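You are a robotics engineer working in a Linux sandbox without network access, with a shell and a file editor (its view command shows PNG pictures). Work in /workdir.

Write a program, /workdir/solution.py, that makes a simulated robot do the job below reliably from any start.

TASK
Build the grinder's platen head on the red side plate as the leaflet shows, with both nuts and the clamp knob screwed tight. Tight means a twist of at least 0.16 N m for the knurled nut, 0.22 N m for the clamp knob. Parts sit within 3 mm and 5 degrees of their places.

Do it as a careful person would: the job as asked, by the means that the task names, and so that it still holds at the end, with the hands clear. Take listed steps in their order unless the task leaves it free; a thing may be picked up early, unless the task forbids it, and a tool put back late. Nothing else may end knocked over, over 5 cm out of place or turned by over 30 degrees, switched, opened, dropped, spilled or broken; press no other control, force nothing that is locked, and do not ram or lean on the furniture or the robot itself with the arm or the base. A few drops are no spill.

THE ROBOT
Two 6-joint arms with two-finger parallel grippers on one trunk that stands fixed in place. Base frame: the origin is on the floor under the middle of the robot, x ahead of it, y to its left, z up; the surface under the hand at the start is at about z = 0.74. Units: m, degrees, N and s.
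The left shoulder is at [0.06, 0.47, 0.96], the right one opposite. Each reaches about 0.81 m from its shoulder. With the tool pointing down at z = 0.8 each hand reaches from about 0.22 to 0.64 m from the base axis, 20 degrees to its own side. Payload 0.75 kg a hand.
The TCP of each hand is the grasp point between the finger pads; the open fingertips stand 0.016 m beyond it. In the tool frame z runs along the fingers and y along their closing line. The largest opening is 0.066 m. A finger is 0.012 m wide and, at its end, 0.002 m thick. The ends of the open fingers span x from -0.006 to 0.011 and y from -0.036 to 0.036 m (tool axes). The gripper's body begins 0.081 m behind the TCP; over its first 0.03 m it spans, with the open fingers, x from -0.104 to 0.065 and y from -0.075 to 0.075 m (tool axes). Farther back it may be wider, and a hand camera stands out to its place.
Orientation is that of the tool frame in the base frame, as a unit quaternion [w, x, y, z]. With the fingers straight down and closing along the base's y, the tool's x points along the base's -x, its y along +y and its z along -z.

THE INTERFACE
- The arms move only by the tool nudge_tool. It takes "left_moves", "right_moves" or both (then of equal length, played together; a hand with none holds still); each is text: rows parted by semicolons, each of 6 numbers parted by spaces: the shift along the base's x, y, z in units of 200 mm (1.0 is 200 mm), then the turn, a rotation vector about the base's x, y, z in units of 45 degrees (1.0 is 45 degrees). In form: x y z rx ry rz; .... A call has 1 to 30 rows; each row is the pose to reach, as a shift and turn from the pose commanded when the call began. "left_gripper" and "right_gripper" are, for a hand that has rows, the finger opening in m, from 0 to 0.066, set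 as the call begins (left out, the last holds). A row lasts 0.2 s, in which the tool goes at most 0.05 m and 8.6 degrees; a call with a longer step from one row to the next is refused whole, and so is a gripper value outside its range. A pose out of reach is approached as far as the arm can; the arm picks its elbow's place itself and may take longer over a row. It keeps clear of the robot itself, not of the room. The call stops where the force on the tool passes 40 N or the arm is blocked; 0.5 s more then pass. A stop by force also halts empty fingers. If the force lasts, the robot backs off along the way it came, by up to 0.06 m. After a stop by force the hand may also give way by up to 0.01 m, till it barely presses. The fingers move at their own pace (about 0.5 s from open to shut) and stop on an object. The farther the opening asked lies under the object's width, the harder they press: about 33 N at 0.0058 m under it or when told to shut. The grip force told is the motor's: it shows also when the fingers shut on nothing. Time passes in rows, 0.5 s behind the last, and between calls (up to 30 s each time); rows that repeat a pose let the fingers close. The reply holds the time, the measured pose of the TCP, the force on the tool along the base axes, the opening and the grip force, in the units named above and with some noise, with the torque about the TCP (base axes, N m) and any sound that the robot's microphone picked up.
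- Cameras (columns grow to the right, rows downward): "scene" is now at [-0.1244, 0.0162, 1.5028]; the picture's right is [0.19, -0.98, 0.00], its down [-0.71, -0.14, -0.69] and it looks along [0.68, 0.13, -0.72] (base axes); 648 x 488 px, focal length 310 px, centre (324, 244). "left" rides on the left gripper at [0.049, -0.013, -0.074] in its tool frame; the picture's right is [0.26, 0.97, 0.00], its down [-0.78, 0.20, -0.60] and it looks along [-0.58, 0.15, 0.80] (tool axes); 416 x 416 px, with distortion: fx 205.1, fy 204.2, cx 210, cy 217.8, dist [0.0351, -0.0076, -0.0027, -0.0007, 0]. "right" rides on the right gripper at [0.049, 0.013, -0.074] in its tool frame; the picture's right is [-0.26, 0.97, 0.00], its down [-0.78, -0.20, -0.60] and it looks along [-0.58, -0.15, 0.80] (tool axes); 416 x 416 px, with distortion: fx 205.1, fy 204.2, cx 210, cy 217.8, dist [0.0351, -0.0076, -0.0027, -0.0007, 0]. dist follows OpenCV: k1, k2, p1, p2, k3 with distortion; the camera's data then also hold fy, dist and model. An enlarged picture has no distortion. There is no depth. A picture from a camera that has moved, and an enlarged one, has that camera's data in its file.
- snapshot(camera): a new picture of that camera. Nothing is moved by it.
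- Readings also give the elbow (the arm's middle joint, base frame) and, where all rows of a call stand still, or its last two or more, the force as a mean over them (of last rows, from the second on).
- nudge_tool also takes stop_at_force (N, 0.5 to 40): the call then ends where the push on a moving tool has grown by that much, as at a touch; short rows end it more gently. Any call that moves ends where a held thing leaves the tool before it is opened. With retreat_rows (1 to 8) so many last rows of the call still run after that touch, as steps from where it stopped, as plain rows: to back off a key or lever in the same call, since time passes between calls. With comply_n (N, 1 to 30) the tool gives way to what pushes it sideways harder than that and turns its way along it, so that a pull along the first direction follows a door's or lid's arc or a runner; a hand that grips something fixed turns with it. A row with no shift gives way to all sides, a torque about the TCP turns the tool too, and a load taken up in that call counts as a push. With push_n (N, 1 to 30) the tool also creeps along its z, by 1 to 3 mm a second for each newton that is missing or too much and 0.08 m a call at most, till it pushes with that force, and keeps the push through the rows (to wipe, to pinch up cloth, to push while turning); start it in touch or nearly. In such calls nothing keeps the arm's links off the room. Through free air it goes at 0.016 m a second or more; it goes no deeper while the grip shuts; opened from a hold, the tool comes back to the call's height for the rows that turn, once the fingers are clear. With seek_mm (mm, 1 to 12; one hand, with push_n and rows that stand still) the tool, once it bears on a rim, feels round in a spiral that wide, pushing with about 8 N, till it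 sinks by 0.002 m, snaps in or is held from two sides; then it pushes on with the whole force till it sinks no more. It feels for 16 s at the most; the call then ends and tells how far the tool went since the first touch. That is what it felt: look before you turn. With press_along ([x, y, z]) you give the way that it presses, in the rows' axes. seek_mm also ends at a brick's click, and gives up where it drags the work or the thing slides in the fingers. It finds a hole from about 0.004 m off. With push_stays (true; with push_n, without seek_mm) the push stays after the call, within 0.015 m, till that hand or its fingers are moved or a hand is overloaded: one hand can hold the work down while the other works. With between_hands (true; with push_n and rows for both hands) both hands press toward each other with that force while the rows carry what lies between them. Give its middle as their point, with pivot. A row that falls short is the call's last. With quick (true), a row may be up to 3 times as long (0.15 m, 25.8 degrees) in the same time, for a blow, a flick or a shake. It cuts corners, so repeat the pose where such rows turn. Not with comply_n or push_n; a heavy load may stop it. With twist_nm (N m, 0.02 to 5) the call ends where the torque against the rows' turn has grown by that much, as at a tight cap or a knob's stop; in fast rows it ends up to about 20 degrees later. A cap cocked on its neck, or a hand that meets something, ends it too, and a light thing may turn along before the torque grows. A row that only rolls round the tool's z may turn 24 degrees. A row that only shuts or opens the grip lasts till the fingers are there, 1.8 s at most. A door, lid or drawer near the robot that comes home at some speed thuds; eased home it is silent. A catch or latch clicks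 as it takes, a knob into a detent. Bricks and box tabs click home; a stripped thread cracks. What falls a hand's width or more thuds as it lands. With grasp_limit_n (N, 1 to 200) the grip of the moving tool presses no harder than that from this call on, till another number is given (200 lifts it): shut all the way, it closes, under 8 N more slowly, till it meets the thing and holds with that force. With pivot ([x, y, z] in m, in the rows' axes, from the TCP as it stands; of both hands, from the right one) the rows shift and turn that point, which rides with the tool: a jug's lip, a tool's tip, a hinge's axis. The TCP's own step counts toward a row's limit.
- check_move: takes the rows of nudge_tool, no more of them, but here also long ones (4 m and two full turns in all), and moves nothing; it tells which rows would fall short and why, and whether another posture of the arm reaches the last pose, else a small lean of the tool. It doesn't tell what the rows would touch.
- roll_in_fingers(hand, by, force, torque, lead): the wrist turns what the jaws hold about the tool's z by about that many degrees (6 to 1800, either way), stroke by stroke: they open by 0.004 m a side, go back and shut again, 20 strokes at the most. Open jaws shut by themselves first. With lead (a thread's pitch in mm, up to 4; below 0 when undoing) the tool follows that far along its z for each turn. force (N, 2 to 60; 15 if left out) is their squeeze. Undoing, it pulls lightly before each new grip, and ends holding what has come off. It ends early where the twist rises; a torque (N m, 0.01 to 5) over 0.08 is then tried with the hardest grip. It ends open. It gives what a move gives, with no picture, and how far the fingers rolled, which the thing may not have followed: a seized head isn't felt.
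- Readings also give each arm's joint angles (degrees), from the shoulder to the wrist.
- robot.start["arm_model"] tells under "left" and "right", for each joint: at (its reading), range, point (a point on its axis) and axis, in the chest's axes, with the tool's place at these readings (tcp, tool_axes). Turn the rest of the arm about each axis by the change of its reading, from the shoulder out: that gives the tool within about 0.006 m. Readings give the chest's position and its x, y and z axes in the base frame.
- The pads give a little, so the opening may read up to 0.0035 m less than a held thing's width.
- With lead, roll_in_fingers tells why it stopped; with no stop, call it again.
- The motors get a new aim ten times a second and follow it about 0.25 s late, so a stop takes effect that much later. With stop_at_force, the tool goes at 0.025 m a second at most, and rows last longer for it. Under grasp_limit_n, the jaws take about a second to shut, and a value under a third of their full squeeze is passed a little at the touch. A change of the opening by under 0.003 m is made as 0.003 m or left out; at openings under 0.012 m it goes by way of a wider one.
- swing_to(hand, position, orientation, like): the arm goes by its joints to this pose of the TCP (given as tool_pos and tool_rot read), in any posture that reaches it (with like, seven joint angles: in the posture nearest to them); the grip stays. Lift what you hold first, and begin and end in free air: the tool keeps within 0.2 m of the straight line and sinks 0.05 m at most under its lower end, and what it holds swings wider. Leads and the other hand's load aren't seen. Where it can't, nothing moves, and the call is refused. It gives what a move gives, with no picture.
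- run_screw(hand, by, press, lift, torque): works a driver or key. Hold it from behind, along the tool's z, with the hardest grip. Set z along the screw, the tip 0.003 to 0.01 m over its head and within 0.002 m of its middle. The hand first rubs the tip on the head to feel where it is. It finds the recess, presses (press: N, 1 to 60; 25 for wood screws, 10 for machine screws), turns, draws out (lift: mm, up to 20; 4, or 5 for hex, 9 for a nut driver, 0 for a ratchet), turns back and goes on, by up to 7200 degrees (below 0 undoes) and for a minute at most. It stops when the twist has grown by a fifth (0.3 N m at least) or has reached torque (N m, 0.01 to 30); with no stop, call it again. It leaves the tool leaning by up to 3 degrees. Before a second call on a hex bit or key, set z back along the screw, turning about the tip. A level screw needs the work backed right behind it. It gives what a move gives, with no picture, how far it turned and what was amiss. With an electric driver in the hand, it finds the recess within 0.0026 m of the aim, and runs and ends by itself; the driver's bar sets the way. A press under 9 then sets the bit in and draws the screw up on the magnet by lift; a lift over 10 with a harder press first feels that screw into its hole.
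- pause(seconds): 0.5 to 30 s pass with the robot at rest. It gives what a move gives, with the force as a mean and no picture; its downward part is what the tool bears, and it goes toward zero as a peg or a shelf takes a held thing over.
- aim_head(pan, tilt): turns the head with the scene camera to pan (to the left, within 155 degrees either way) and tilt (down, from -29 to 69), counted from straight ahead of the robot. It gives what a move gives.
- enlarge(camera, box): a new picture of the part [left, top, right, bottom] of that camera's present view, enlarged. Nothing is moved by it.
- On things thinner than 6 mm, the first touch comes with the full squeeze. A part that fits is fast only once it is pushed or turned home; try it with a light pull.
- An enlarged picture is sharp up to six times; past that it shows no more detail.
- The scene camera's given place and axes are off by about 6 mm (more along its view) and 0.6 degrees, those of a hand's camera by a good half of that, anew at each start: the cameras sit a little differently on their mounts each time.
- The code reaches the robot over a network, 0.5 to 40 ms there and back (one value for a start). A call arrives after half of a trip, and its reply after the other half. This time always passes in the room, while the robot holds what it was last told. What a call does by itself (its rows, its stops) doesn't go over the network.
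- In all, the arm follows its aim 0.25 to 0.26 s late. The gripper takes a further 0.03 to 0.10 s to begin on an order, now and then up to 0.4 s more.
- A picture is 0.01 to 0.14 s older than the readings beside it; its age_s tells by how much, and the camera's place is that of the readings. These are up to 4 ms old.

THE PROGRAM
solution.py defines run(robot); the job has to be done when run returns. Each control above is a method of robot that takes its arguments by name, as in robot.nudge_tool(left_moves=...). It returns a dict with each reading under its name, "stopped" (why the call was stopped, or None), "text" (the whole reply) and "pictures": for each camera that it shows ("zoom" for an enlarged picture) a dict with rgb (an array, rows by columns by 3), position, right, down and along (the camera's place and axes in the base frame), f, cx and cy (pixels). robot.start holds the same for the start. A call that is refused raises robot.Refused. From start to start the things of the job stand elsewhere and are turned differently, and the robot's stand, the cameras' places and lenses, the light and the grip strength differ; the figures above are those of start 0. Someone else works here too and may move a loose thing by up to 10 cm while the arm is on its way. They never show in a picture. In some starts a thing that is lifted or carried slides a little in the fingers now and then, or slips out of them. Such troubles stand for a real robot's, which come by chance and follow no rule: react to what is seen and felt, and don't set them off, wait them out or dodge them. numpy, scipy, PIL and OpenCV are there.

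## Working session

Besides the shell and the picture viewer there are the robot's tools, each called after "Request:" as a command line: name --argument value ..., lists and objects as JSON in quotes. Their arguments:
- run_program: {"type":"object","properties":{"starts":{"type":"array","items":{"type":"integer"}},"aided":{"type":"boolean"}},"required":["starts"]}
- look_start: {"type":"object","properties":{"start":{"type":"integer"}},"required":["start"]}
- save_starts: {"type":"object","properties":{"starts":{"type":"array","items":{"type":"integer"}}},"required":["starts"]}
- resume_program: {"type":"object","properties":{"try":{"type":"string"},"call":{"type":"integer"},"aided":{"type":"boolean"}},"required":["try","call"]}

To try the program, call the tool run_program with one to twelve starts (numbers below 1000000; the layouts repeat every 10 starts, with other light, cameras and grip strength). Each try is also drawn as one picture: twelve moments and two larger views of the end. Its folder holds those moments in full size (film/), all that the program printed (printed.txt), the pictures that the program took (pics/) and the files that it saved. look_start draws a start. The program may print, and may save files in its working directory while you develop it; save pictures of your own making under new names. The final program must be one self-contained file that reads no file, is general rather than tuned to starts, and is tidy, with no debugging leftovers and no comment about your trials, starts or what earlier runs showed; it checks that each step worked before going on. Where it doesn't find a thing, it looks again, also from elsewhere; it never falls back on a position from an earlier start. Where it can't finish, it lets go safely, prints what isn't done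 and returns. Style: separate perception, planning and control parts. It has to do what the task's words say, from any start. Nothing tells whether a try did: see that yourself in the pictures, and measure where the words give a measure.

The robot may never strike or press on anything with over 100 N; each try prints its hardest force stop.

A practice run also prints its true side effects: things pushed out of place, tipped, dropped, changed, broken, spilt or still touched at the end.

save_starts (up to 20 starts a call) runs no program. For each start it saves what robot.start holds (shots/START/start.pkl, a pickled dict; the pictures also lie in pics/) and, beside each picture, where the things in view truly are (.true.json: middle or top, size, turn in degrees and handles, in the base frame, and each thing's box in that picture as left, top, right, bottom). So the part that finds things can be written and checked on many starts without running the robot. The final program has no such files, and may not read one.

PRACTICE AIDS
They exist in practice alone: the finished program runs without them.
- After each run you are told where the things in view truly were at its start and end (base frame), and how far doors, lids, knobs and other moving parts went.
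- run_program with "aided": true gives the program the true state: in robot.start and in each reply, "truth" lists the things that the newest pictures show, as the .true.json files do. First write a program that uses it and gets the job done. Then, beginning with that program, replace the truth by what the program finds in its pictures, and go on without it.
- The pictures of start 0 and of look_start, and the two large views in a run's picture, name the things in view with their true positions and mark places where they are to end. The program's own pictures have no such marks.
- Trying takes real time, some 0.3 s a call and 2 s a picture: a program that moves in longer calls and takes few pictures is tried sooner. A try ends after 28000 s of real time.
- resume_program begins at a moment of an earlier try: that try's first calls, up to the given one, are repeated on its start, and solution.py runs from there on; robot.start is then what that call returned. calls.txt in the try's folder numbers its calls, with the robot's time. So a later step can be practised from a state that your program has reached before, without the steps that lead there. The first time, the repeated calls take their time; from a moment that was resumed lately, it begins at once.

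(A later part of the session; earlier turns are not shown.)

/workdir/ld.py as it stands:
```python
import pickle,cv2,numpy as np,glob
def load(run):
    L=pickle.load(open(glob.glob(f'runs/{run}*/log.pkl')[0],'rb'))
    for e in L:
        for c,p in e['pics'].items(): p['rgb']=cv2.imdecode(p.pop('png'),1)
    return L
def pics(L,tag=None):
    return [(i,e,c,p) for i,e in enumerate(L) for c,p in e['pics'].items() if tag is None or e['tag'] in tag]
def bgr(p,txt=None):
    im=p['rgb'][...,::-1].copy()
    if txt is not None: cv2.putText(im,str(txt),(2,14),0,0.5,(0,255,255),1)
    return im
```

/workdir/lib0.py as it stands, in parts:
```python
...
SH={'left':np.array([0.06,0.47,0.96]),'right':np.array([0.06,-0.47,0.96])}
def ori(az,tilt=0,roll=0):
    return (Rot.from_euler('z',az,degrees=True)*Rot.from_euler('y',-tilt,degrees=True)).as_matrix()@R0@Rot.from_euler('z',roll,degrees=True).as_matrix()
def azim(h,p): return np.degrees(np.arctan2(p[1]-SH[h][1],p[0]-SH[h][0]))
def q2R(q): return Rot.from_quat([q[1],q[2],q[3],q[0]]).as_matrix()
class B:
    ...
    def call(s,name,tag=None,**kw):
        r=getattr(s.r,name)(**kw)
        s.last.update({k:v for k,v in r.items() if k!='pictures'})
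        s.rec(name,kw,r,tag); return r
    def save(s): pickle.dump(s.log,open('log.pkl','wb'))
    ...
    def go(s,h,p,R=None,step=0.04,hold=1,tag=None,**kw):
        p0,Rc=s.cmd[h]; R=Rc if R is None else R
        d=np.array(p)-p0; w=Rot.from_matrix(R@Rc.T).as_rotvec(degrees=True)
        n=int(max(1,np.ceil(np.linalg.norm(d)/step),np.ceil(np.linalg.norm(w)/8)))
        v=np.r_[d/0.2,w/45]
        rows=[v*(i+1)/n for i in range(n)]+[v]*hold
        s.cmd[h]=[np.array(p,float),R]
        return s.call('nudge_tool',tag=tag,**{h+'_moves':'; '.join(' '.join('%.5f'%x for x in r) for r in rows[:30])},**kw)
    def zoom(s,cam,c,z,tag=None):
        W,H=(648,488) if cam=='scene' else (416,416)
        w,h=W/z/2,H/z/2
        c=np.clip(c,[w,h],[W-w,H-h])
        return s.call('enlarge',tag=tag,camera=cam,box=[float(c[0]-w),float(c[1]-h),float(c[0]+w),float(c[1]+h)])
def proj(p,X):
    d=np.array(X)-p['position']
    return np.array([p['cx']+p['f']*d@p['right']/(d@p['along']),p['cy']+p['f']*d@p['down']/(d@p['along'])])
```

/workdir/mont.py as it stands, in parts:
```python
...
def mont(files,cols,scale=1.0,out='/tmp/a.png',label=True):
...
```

View /tmp/a.png

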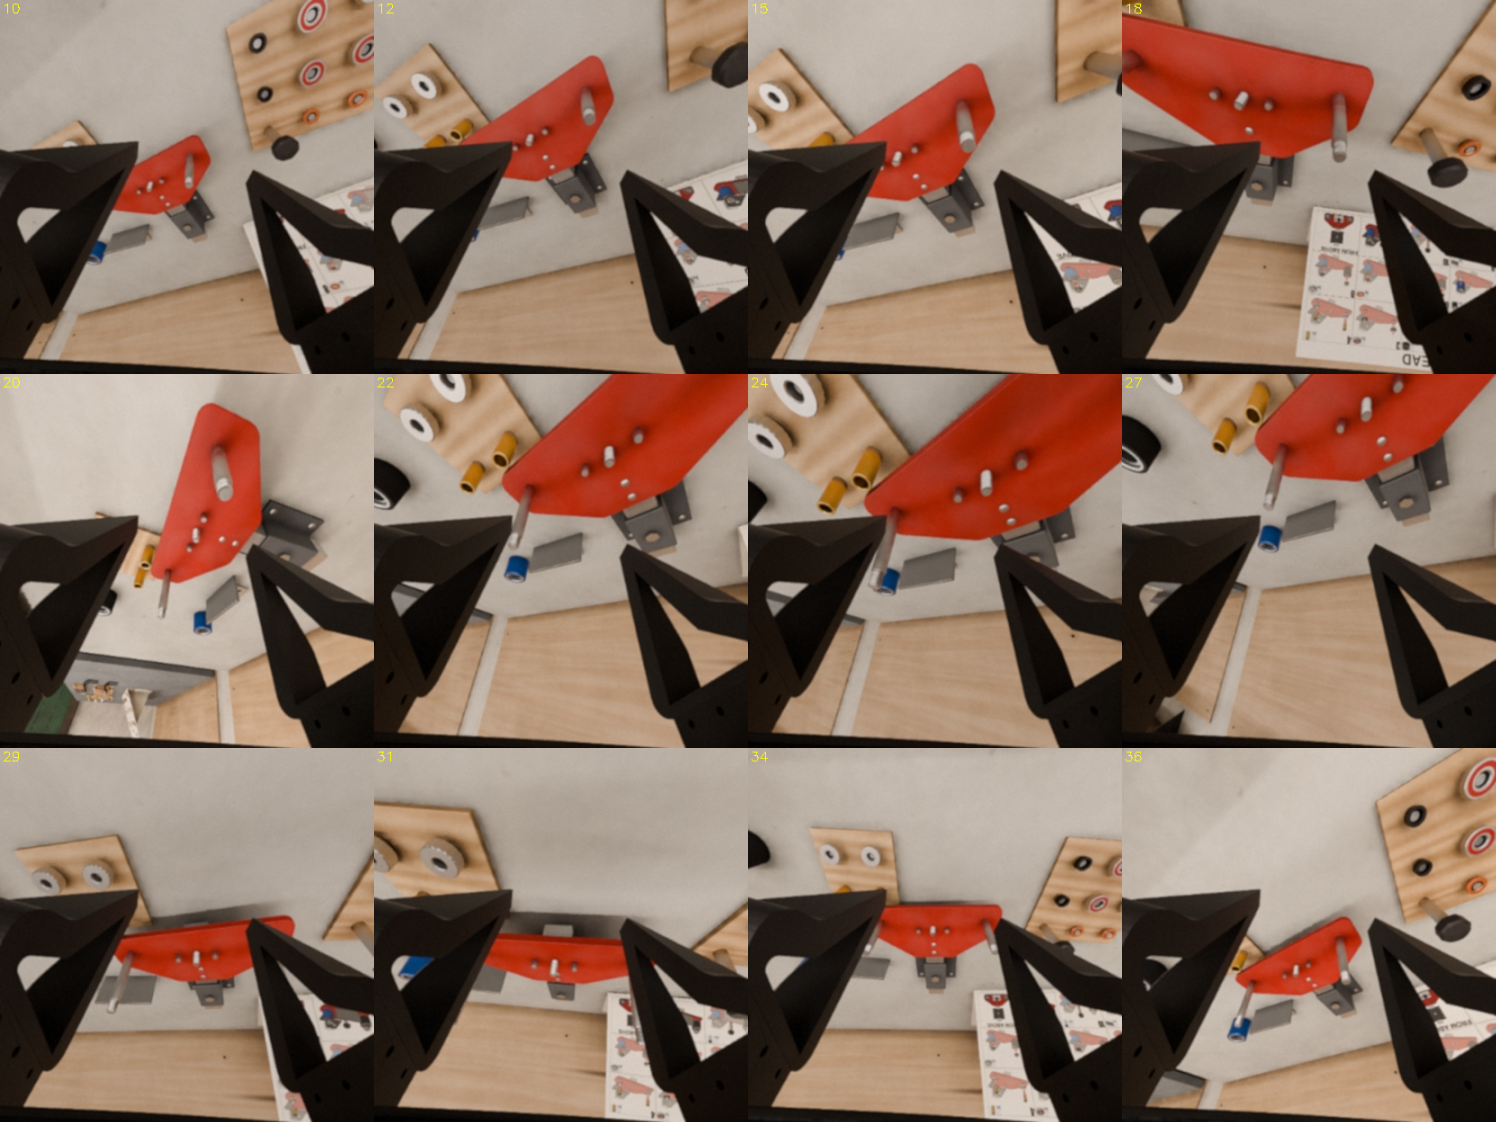

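View /tmp/b.png

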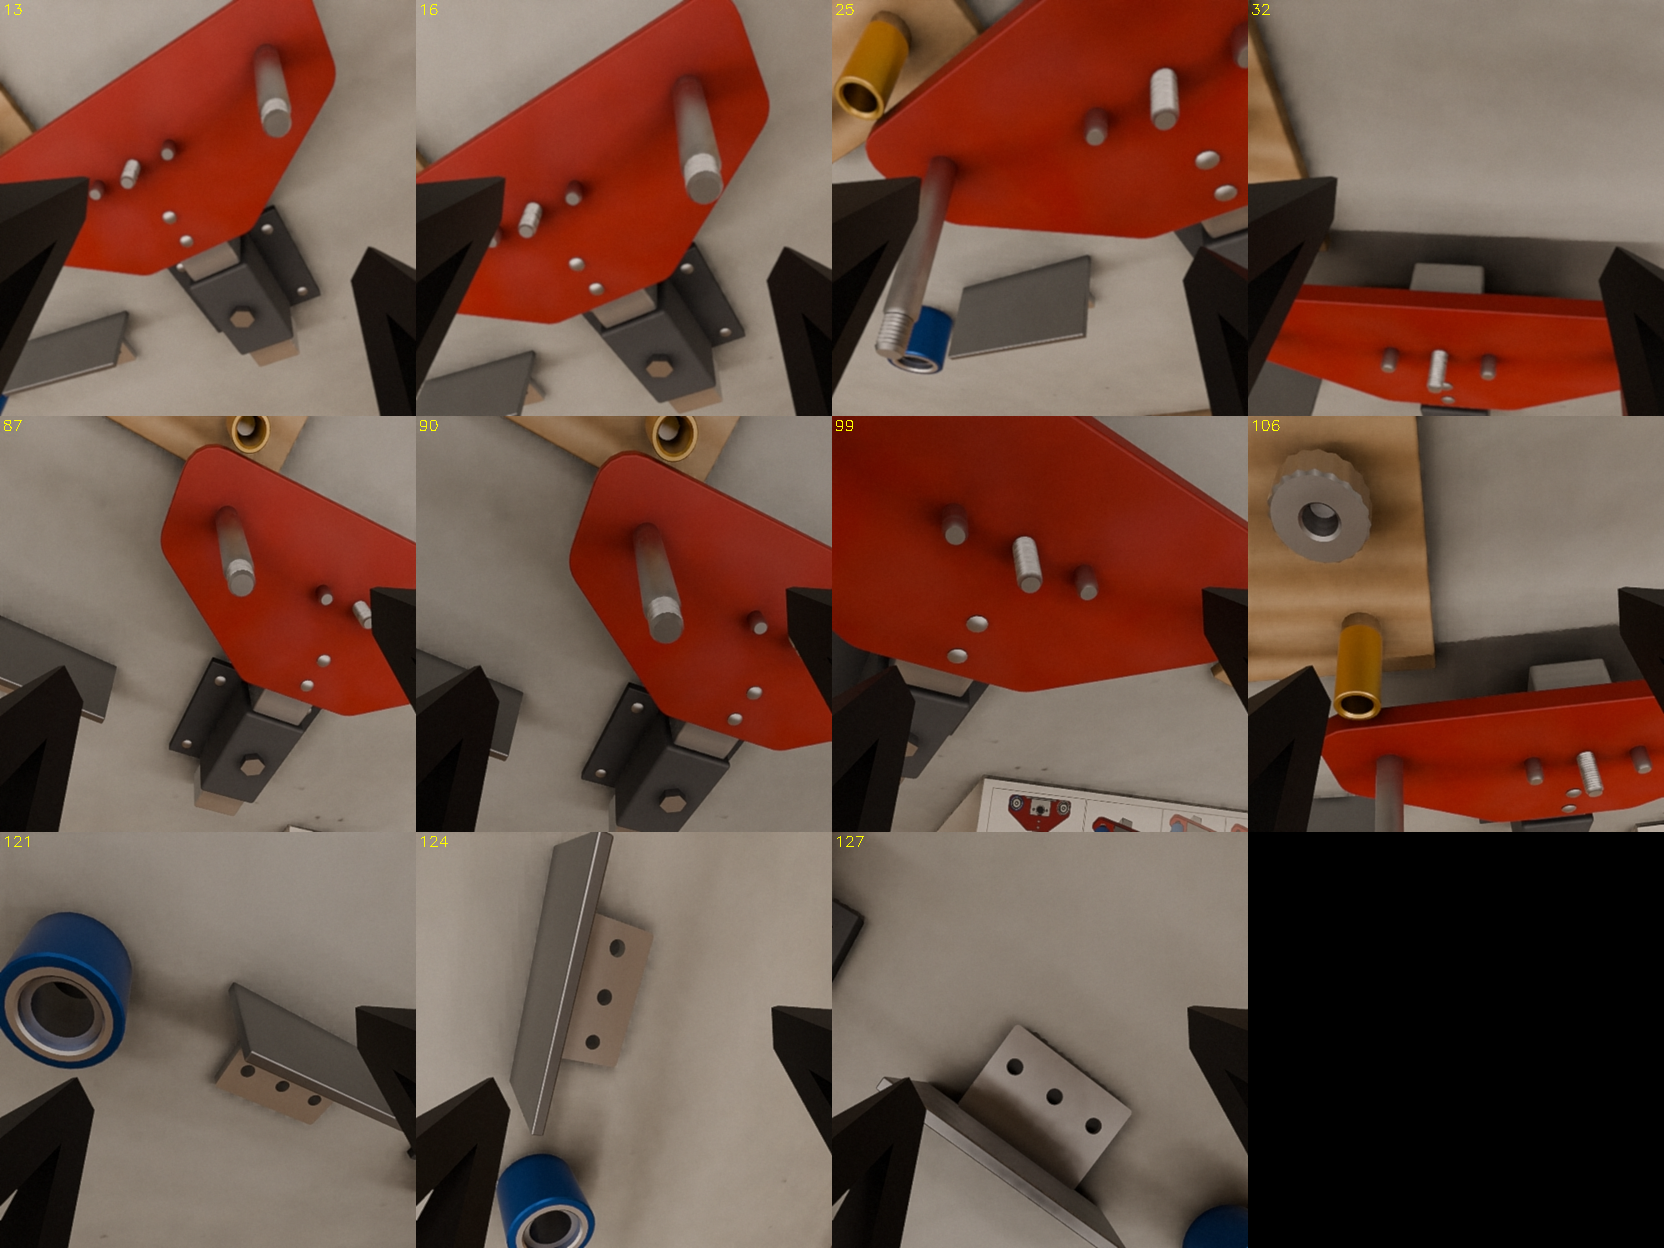

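```bash
cd /workdir && cat > /tmp/t.py <<'EOF'
import sys; sys.path.insert(0,'/workdir')
from ld import *; from lib0 import *
from scipy.optimize import least_squares
np.set_printoptions(suppress=True,precision=4,linewidth=200)
L=load('006')
J=[0,1,3,4,5,6]
def mk(m):
    return np.array(m['point'])[J]+[0,0,.96],np.array(m['axis'])[J],np.array(m['at'])[J],np.array(m['tcp'])+[0,0,.96],np.array(m['tool_axes']).T
def fk(M,q):
    P,A,q0,t,R=M; t=t.copy(); R=R.copy()
    for i in range(5,-1,-1):
        r=Rot.from_rotvec(A[i]/np.linalg.norm(A[i])*np.radians(q[i]-q0[i])).as_matrix()
        t=P[i]+r@(t-P[i]); R=r@R
    return t,R
for h in SH:
    M=mk(L[0]['arm_model'][h])
    print(h,'zero pose',fk(M,np.zeros(6)))
    # joint points at zero
    P,A,q0,t,R=M
    for k in range(6):
        p=P[k].copy();a=A[k].copy()
        for i in range(k-1,-1,-1):
            r=Rot.from_rotvec(A[i]/np.linalg.norm(A[i])*np.radians(-q0[i])).as_matrix(); p=P[i]+r@(p-P[i]); a=r@a
        print(k,p,a)
    E=[]
    for e in L:
        if h+'_tool_pos' in e:
            t,R=fk(M,np.array(e[h+'_joint angles'])[J]); E.append(np.r_[(t-e[h+'_tool_pos'])*1000,Rot.from_matrix(R@q2R(e[h+'_tool_rot']).T).as_rotvec(degrees=True)])
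    print(np.mean(E,0),np.std(E,0))
    # camera in tool frame
    C=[]
    for i,e,c,p in pics(L,['cal']):
        if c==h:
            t=np.array(e['read'][h+'_tool_pos']);R=q2R(e['read'][h+'_tool_rot'])
            C.append(np.r_[R.T@(p['position']-t),R.T@p['right'],R.T@p['down'],R.T@p['along']])
    print(np.mean(C,0),np.std(C,0))
print([k for k in pics(L,['cal'])[0][1]])
for s in range(10):
    d=pickle.load(open(f'shots/{s}/start.pkl','rb'))
    for h in ['left']:
        p=d['pictures'][h];t=np.array(d[h+'_tool_pos']);R=q2R(d[h+'_tool_rot'])
        print(s,R.T@(p['position']-t),R.T@p['along'],p['f'],p['fy'],p['cx'],p['cy'],p['dist'],d['arm_model'][h]['point'][1])
EOF
python3 /tmp/t.py
```

```text
left zero pose (array([0.1196, 0.47  , 1.7597]), array([[ 1.    ,  0.0008, -0.0008],
       [-0.0008,  1.    , -0.    ],
       [ 0.0008,  0.    ,  1.    ]]))
0 [0.06  0.47  0.912] [ 0.  0. -1.]
1 [0.06 0.47 0.96] [-0.  1.  0.]
2 [0.1196 0.47   1.2601] [-0.  1. -0.]
3 [0.1196 0.47   1.46  ] [-0.     -0.0001 -1.    ]
4 [0.1197 0.47   1.56  ] [-0.  1. -0.]
5 [0.1197 0.47   1.6647] [-0.  0. -1.]
[-0.095  -0.0773 -0.0921 -0.0248  0.0061  0.0041] [0.1903 0.2362 0.274  0.0491 0.0628 0.0512]
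[ 0.0486 -0.0139 -0.0739  0.255   0.9669 -0.0015 -0.7766  0.2039 -0.5961 -0.5761  0.1531  0.8029] [0.0003 0.0002 0.0001 0.0006 0.0002 0.0011 0.0005 0.0007 0.0008 0.0007 0.0011 0.0005]
right zero pose (array([ 0.1195, -0.47  ,  1.7597]), array([[ 1.    , -0.0006, -0.0007],
       [ 0.0006,  1.    , -0.    ],
       [ 0.0007,  0.0001,  1.    ]]))
0 [ 0.06   -0.47    0.9119] [0. 0. 1.]
1 [ 0.06 -0.47  0.96] [0. 1. 0.]
2 [ 0.1196 -0.47    1.26  ] [ 0.  1. -0.]
3 [ 0.1197 -0.4701  1.4601] [ 0.0001 -0.      1.    ]
4 [ 0.1196 -0.47    1.56  ] [0.0001 1.     0.    ]
5 [ 0.1196 -0.47    1.6647] [ 0.0001 -0.      1.    ]
[-0.0242  0.0389 -0.0991 -0.0035  0.0259 -0.0336] [0.253  0.2172 0.2935 0.0651 0.0632 0.0527]
[ 0.0486  0.0122 -0.074  -0.2571  0.9664 -0.0012 -0.7749 -0.2069 -0.5973 -0.5775 -0.1527  0.802 ] [0.0003 0.0002 0.0001 0.0006 0.0002 0.0008 0.0007 0.0009 0.001  0.001  0.0007 0.0007]
['stopped', 'taken', 'truth', 'name', 'kw', 'tag', 'cmd', 'read', 'pics']
0 [ 0.0496 -0.0136 -0.0741] [-0.5772  0.1537  0.802 ] 205.1 204.2 210.0 217.8 [ 0.0351 -0.0076 -0.0027 -0.0007  0.    ] [0.06, 0.47, 0.0]
1 [ 0.0473 -0.0131 -0.0739] [-0.5776  0.1516  0.8021] 205.1 204.2 210.0 217.8 [ 0.0351 -0.0076 -0.0027 -0.0007  0.    ] [0.06, 0.47, 0.0]
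2 [ 0.0495 -0.0128 -0.0736] [-0.577   0.1516  0.8025] 205.1 204.2 210.0 217.8 [ 0.0351 -0.0076 -0.0027 -0.0007  0.    ] [0.06, 0.47, 0.0]
3 [ 0.0495 -0.012  -0.074 ] [-0.5759  0.1532  0.8031] 205.1 204.2 210.0 217.8 [ 0.0351 -0.0076 -0.0027 -0.0007  0.    ] [0.06, 0.47, 0.0]
4 [ 0.0488 -0.0144 -0.0738] [-0.5757  0.154   0.803 ] 205.1 204.2 210.0 217.8 [ 0.0351 -0.0076 -0.0027 -0.0007  0.    ] [0.06, 0.47, 0.0]
5 [ 0.0493 -0.0114 -0.0739] [-0.577   0.1525  0.8024] 205.1 204.2 210.0 217.8 [ 0.0351 -0.0076 -0.0027 -0.0007  0.    ] [0.06, 0.47, 0.0]
6 [ 0.0486 -0.014  -0.0738] [-0.5764  0.1525  0.8029] 205.1 204.2 210.0 217.8 [ 0.0351 -0.0076 -0.0027 -0.0007  0.    ] [0.06, 0.47, 0.0]
7 [ 0.05   -0.0127 -0.074 ] [-0.5772  0.1526  0.8022] 205.1 204.2 210.0 217.8 [ 0.0351 -0.0076 -0.0027 -0.0007  0.    ] [0.06, 0.47, 0.0]
8 [ 0.0499 -0.0122 -0.0738] [-0.5753  0.1531  0.8035] 205.1 204.2 210.0 217.8 [ 0.0351 -0.0076 -0.0027 -0.0007  0.    ] [0.06, 0.47, 0.0]
9 [ 0.0485 -0.0141 -0.0738] [-0.5779  0.1523  0.8017] 205.1 204.2 210.0 217.8 [ 0.0351 -0.0076 -0.0027 -0.0007  0.    ] [0.06, 0.47, 0.0]
```

```bash
cd /workdir && cat > /tmp/t.py <<'EOF'
import sys; sys.path.insert(0,'/workdir')
from ld import *; from lib0 import *
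L=load('006')
def top(p,c,z,half=(0.11,0.13),s=4000):
    xs=c[0]+half[0]-np.arange(int(2*half[0]*s))/s; ys=c[1]+half[1]-np.arange(int(2*half[1]*s))/s
    X=np.stack(np.broadcast_arrays(xs[:,None],ys[None,:],z),-1)-p['position']
    u=p['cx']+p['f']*(X@p['right'])/(X@p['along'])-.5; v=p['cy']+p['f']*(X@p['down'])/(X@p['along'])-.5
    im=cv2.remap(p['rgb'][...,::-1].copy(),u.astype('f'),v.astype('f'),cv2.INTER_CUBIC)
    for k in range(-12,13):
        x=int((half[1]-k*0.01)*s); y=int((half[0]-k*0.01)*s)
        cv2.line(im,(x,0),(x,8),(0,255,255)); cv2.putText(im,str(k),(x-6,22),0,0.4,(0,255,255)); cv2.line(im,(0,y),(8,y),(0,255,255)); cv2.putText(im,str(k),(10,y+4),0,0.4,(0,255,255))
        for j in range(-12,13): cv2.circle(im,(x,int((half[0]-j*0.01)*s)),1,(255,255,0),-1)
    return im
p=pics(L,['plate'])[0][3]
cv2.imwrite('/tmp/a.png',top(p,[0.483,-0.0105],0.80)[60:680])
EOF
python3 /tmp/t.py
```

```text
(no output)
```

View /tmp/a.png

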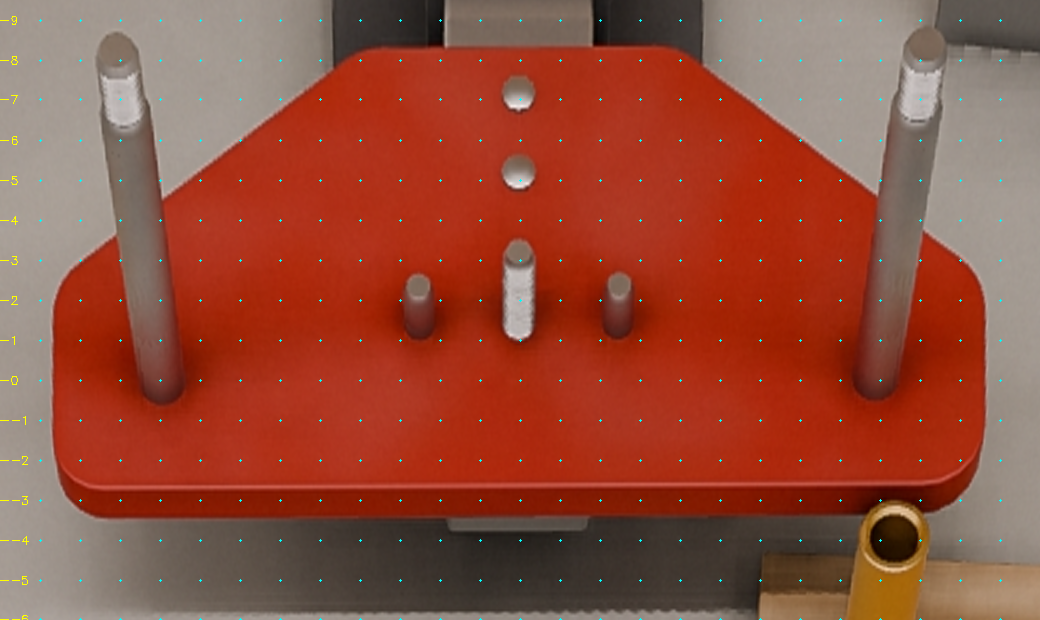

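```bash
cd /workdir && cat lib0.py - > solution.py <<'EOF'
def run(robot):
    b=B(robot)
    try: main(b)
    finally: b.save()
def main(b):
    b.go('left',[0.25,0.55,1.05]); b.go('right',[0.25,-0.55,1.05])
    b.call('aim_head',pan=0,tilt=48)
    T=b.call('snapshot',camera='scene')['truth']
    def get(n,k=0): return [t for t in T if t['name']==n][k]
    for h,n,k in [('left','sealed bearing',2),('left','short spacer',0),('left','thrust washer',1),('left','clamp knob',0),('right','knurled nut',1),('right','distance sleeve',1),('right','rubber tyred wheel',0),('right','blue idler wheel',0)]:
        t=get(n,k); c=np.array(t['centre']); az=azim(h,c)
        top=np.array([c[0],c[1],t['foot_top_z'][1]])
        b.go(h,[c[0],c[1],0.93],ori(az,10))
        for j,(dz,tilt,back) in enumerate([(0.045,0,0),(0.04,25,0),(0.055,-15,0.01)]):
            if 'blue' in n and j==2: continue
            if 'blue' in n and j==0: tilt=8
            b.go(h,top+[0,0,dz],ori(az,tilt),hold=2)
            p=b.call('snapshot',camera=h,tag='cal')['pictures'][h]
            b.zoom(h,proj(p,(top+c)/2),2.6 if t['size'][0]>0.04 or 'knob' in n else 3.5,n)
        b.go(h,[c[0],c[1],0.93],ori(az,10))
        if 'knob' in n:
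            b.go(h,[0.3,0.4,0.85],ori(0,0))
            for o in (0.066,0.05,0.032,0.02,0.01,0.0):
                b.go(h,[0.3,0.4,0.85],hold=4,left_gripper=o); b.call('snapshot',camera=h,tag='fing'); b.zoom(h,[208,200],2,'fingz')
            b.go(h,[0.25,0.55,1.05])
    h='right'
    b.go(h,[0.3,-0.44,0.93],ori(0,0)); b.go(h,[0.3,-0.44,0.85],ori(0,0))
    for o in (0.066,0.05,0.032,0.02,0.01,0.0):
        b.go(h,[0.3,-0.44,0.85],hold=4,right_gripper=o); b.call('snapshot',camera=h,tag='fing'); b.zoom(h,[208,200],2,'fingz')
EOF
```

```text
(no output)
```

Request:
run_program --starts '[0]' --aided true

```text
start 0: the program ran to its end; ended at 104 s after 129 calls; force stops 0; side effects: none; picture: runs/007_start0/film.png
truly, at the start (base frame, m): short spacer middle [0.409, 0.233, 0.763], turned -96.0 degrees; sealed bearing middle [0.422, 0.357, 0.762], turned -96.0 degrees; distance sleeve middle [0.452, -0.095, 0.775], turned -93.0 degrees; rubber tyred wheel middle [0.382, -0.292, 0.764], turned -77.0 degrees; sealed bearing middle [0.484, 0.35, 0.762], turned -96.0 degrees; thrust washer middle [0.546, 0.344, 0.759], turned -96.0 degrees; short spacer middle [0.471, 0.227, 0.763], turned -96.0 degrees; sealed bearing middle [0.416, 0.295, 0.762], turned -96.0 degrees; distance sleeve middle [0.449, -0.157, 0.775], turned -93.0 degrees; blue idler wheel middle [0.639, -0.301, 0.764], turned -71.0 degrees; sealed bearing middle [0.478, 0.289, 0.762], turned -96.0 degrees; thrust washer middle [0.539, 0.282, 0.759], turned -96.0 degrees; flat platen middle [0.652, -0.174, 0.772], turned -96.0 degrees; knurled nut middle [0.391, -0.092, 0.764], turned -93.0 degrees; knurled nut middle [0.387, -0.154, 0.764], turned -93.0 degrees; clamp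 knob middle [0.533, 0.221, 0.795], turned -96.0 degrees
truly, at the end (base frame, m): short spacer middle [0.409, 0.233, 0.763], turned -96.0 degrees; sealed bearing middle [0.422, 0.357, 0.762], turned -96.0 degrees; distance sleeve middle [0.452, -0.095, 0.775], turned -93.0 degrees; rubber tyred wheel middle [0.382, -0.292, 0.764], turned -77.0 degrees; sealed bearing middle [0.484, 0.35, 0.762], turned -96.0 degrees; thrust washer middle [0.546, 0.344, 0.759], turned -96.0 degrees; short spacer middle [0.471, 0.227, 0.763], turned -96.0 degrees; sealed bearing middle [0.416, 0.295, 0.762], turned -96.0 degrees; distance sleeve middle [0.449, -0.157, 0.775], turned -93.0 degrees; blue idler wheel middle [0.639, -0.301, 0.764], turned -71.0 degrees; sealed bearing middle [0.478, 0.289, 0.762], turned -96.0 degrees; thrust washer middle [0.539, 0.282, 0.759], turned -96.0 degrees; flat platen middle [0.652, -0.174, 0.772], turned -96.0 degrees; knurled nut middle [0.391, -0.092, 0.764], turned -93.0 degrees; knurled nut middle [0.387, -0.154, 0.764], turned -93.0 degrees; clamp knob middle [0.532, 0.221, 0.795], turned -96.0 degrees
```

```bash
cd /workdir; python3 - <<'EOF'
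from ld import *; from mont import mont; from lib0 import *
L=load('007')
mont([bgr(p,i) for i,e,c,p in pics(L) if c=='zoom' and e['tag']!='fingz'],6,0.68,'/tmp/a.png')
mont([bgr(p,i) for i,e,c,p in pics(L,['fingz'])],6,0.6,'/tmp/b.png')
EOF
```

```text
(no output)
```

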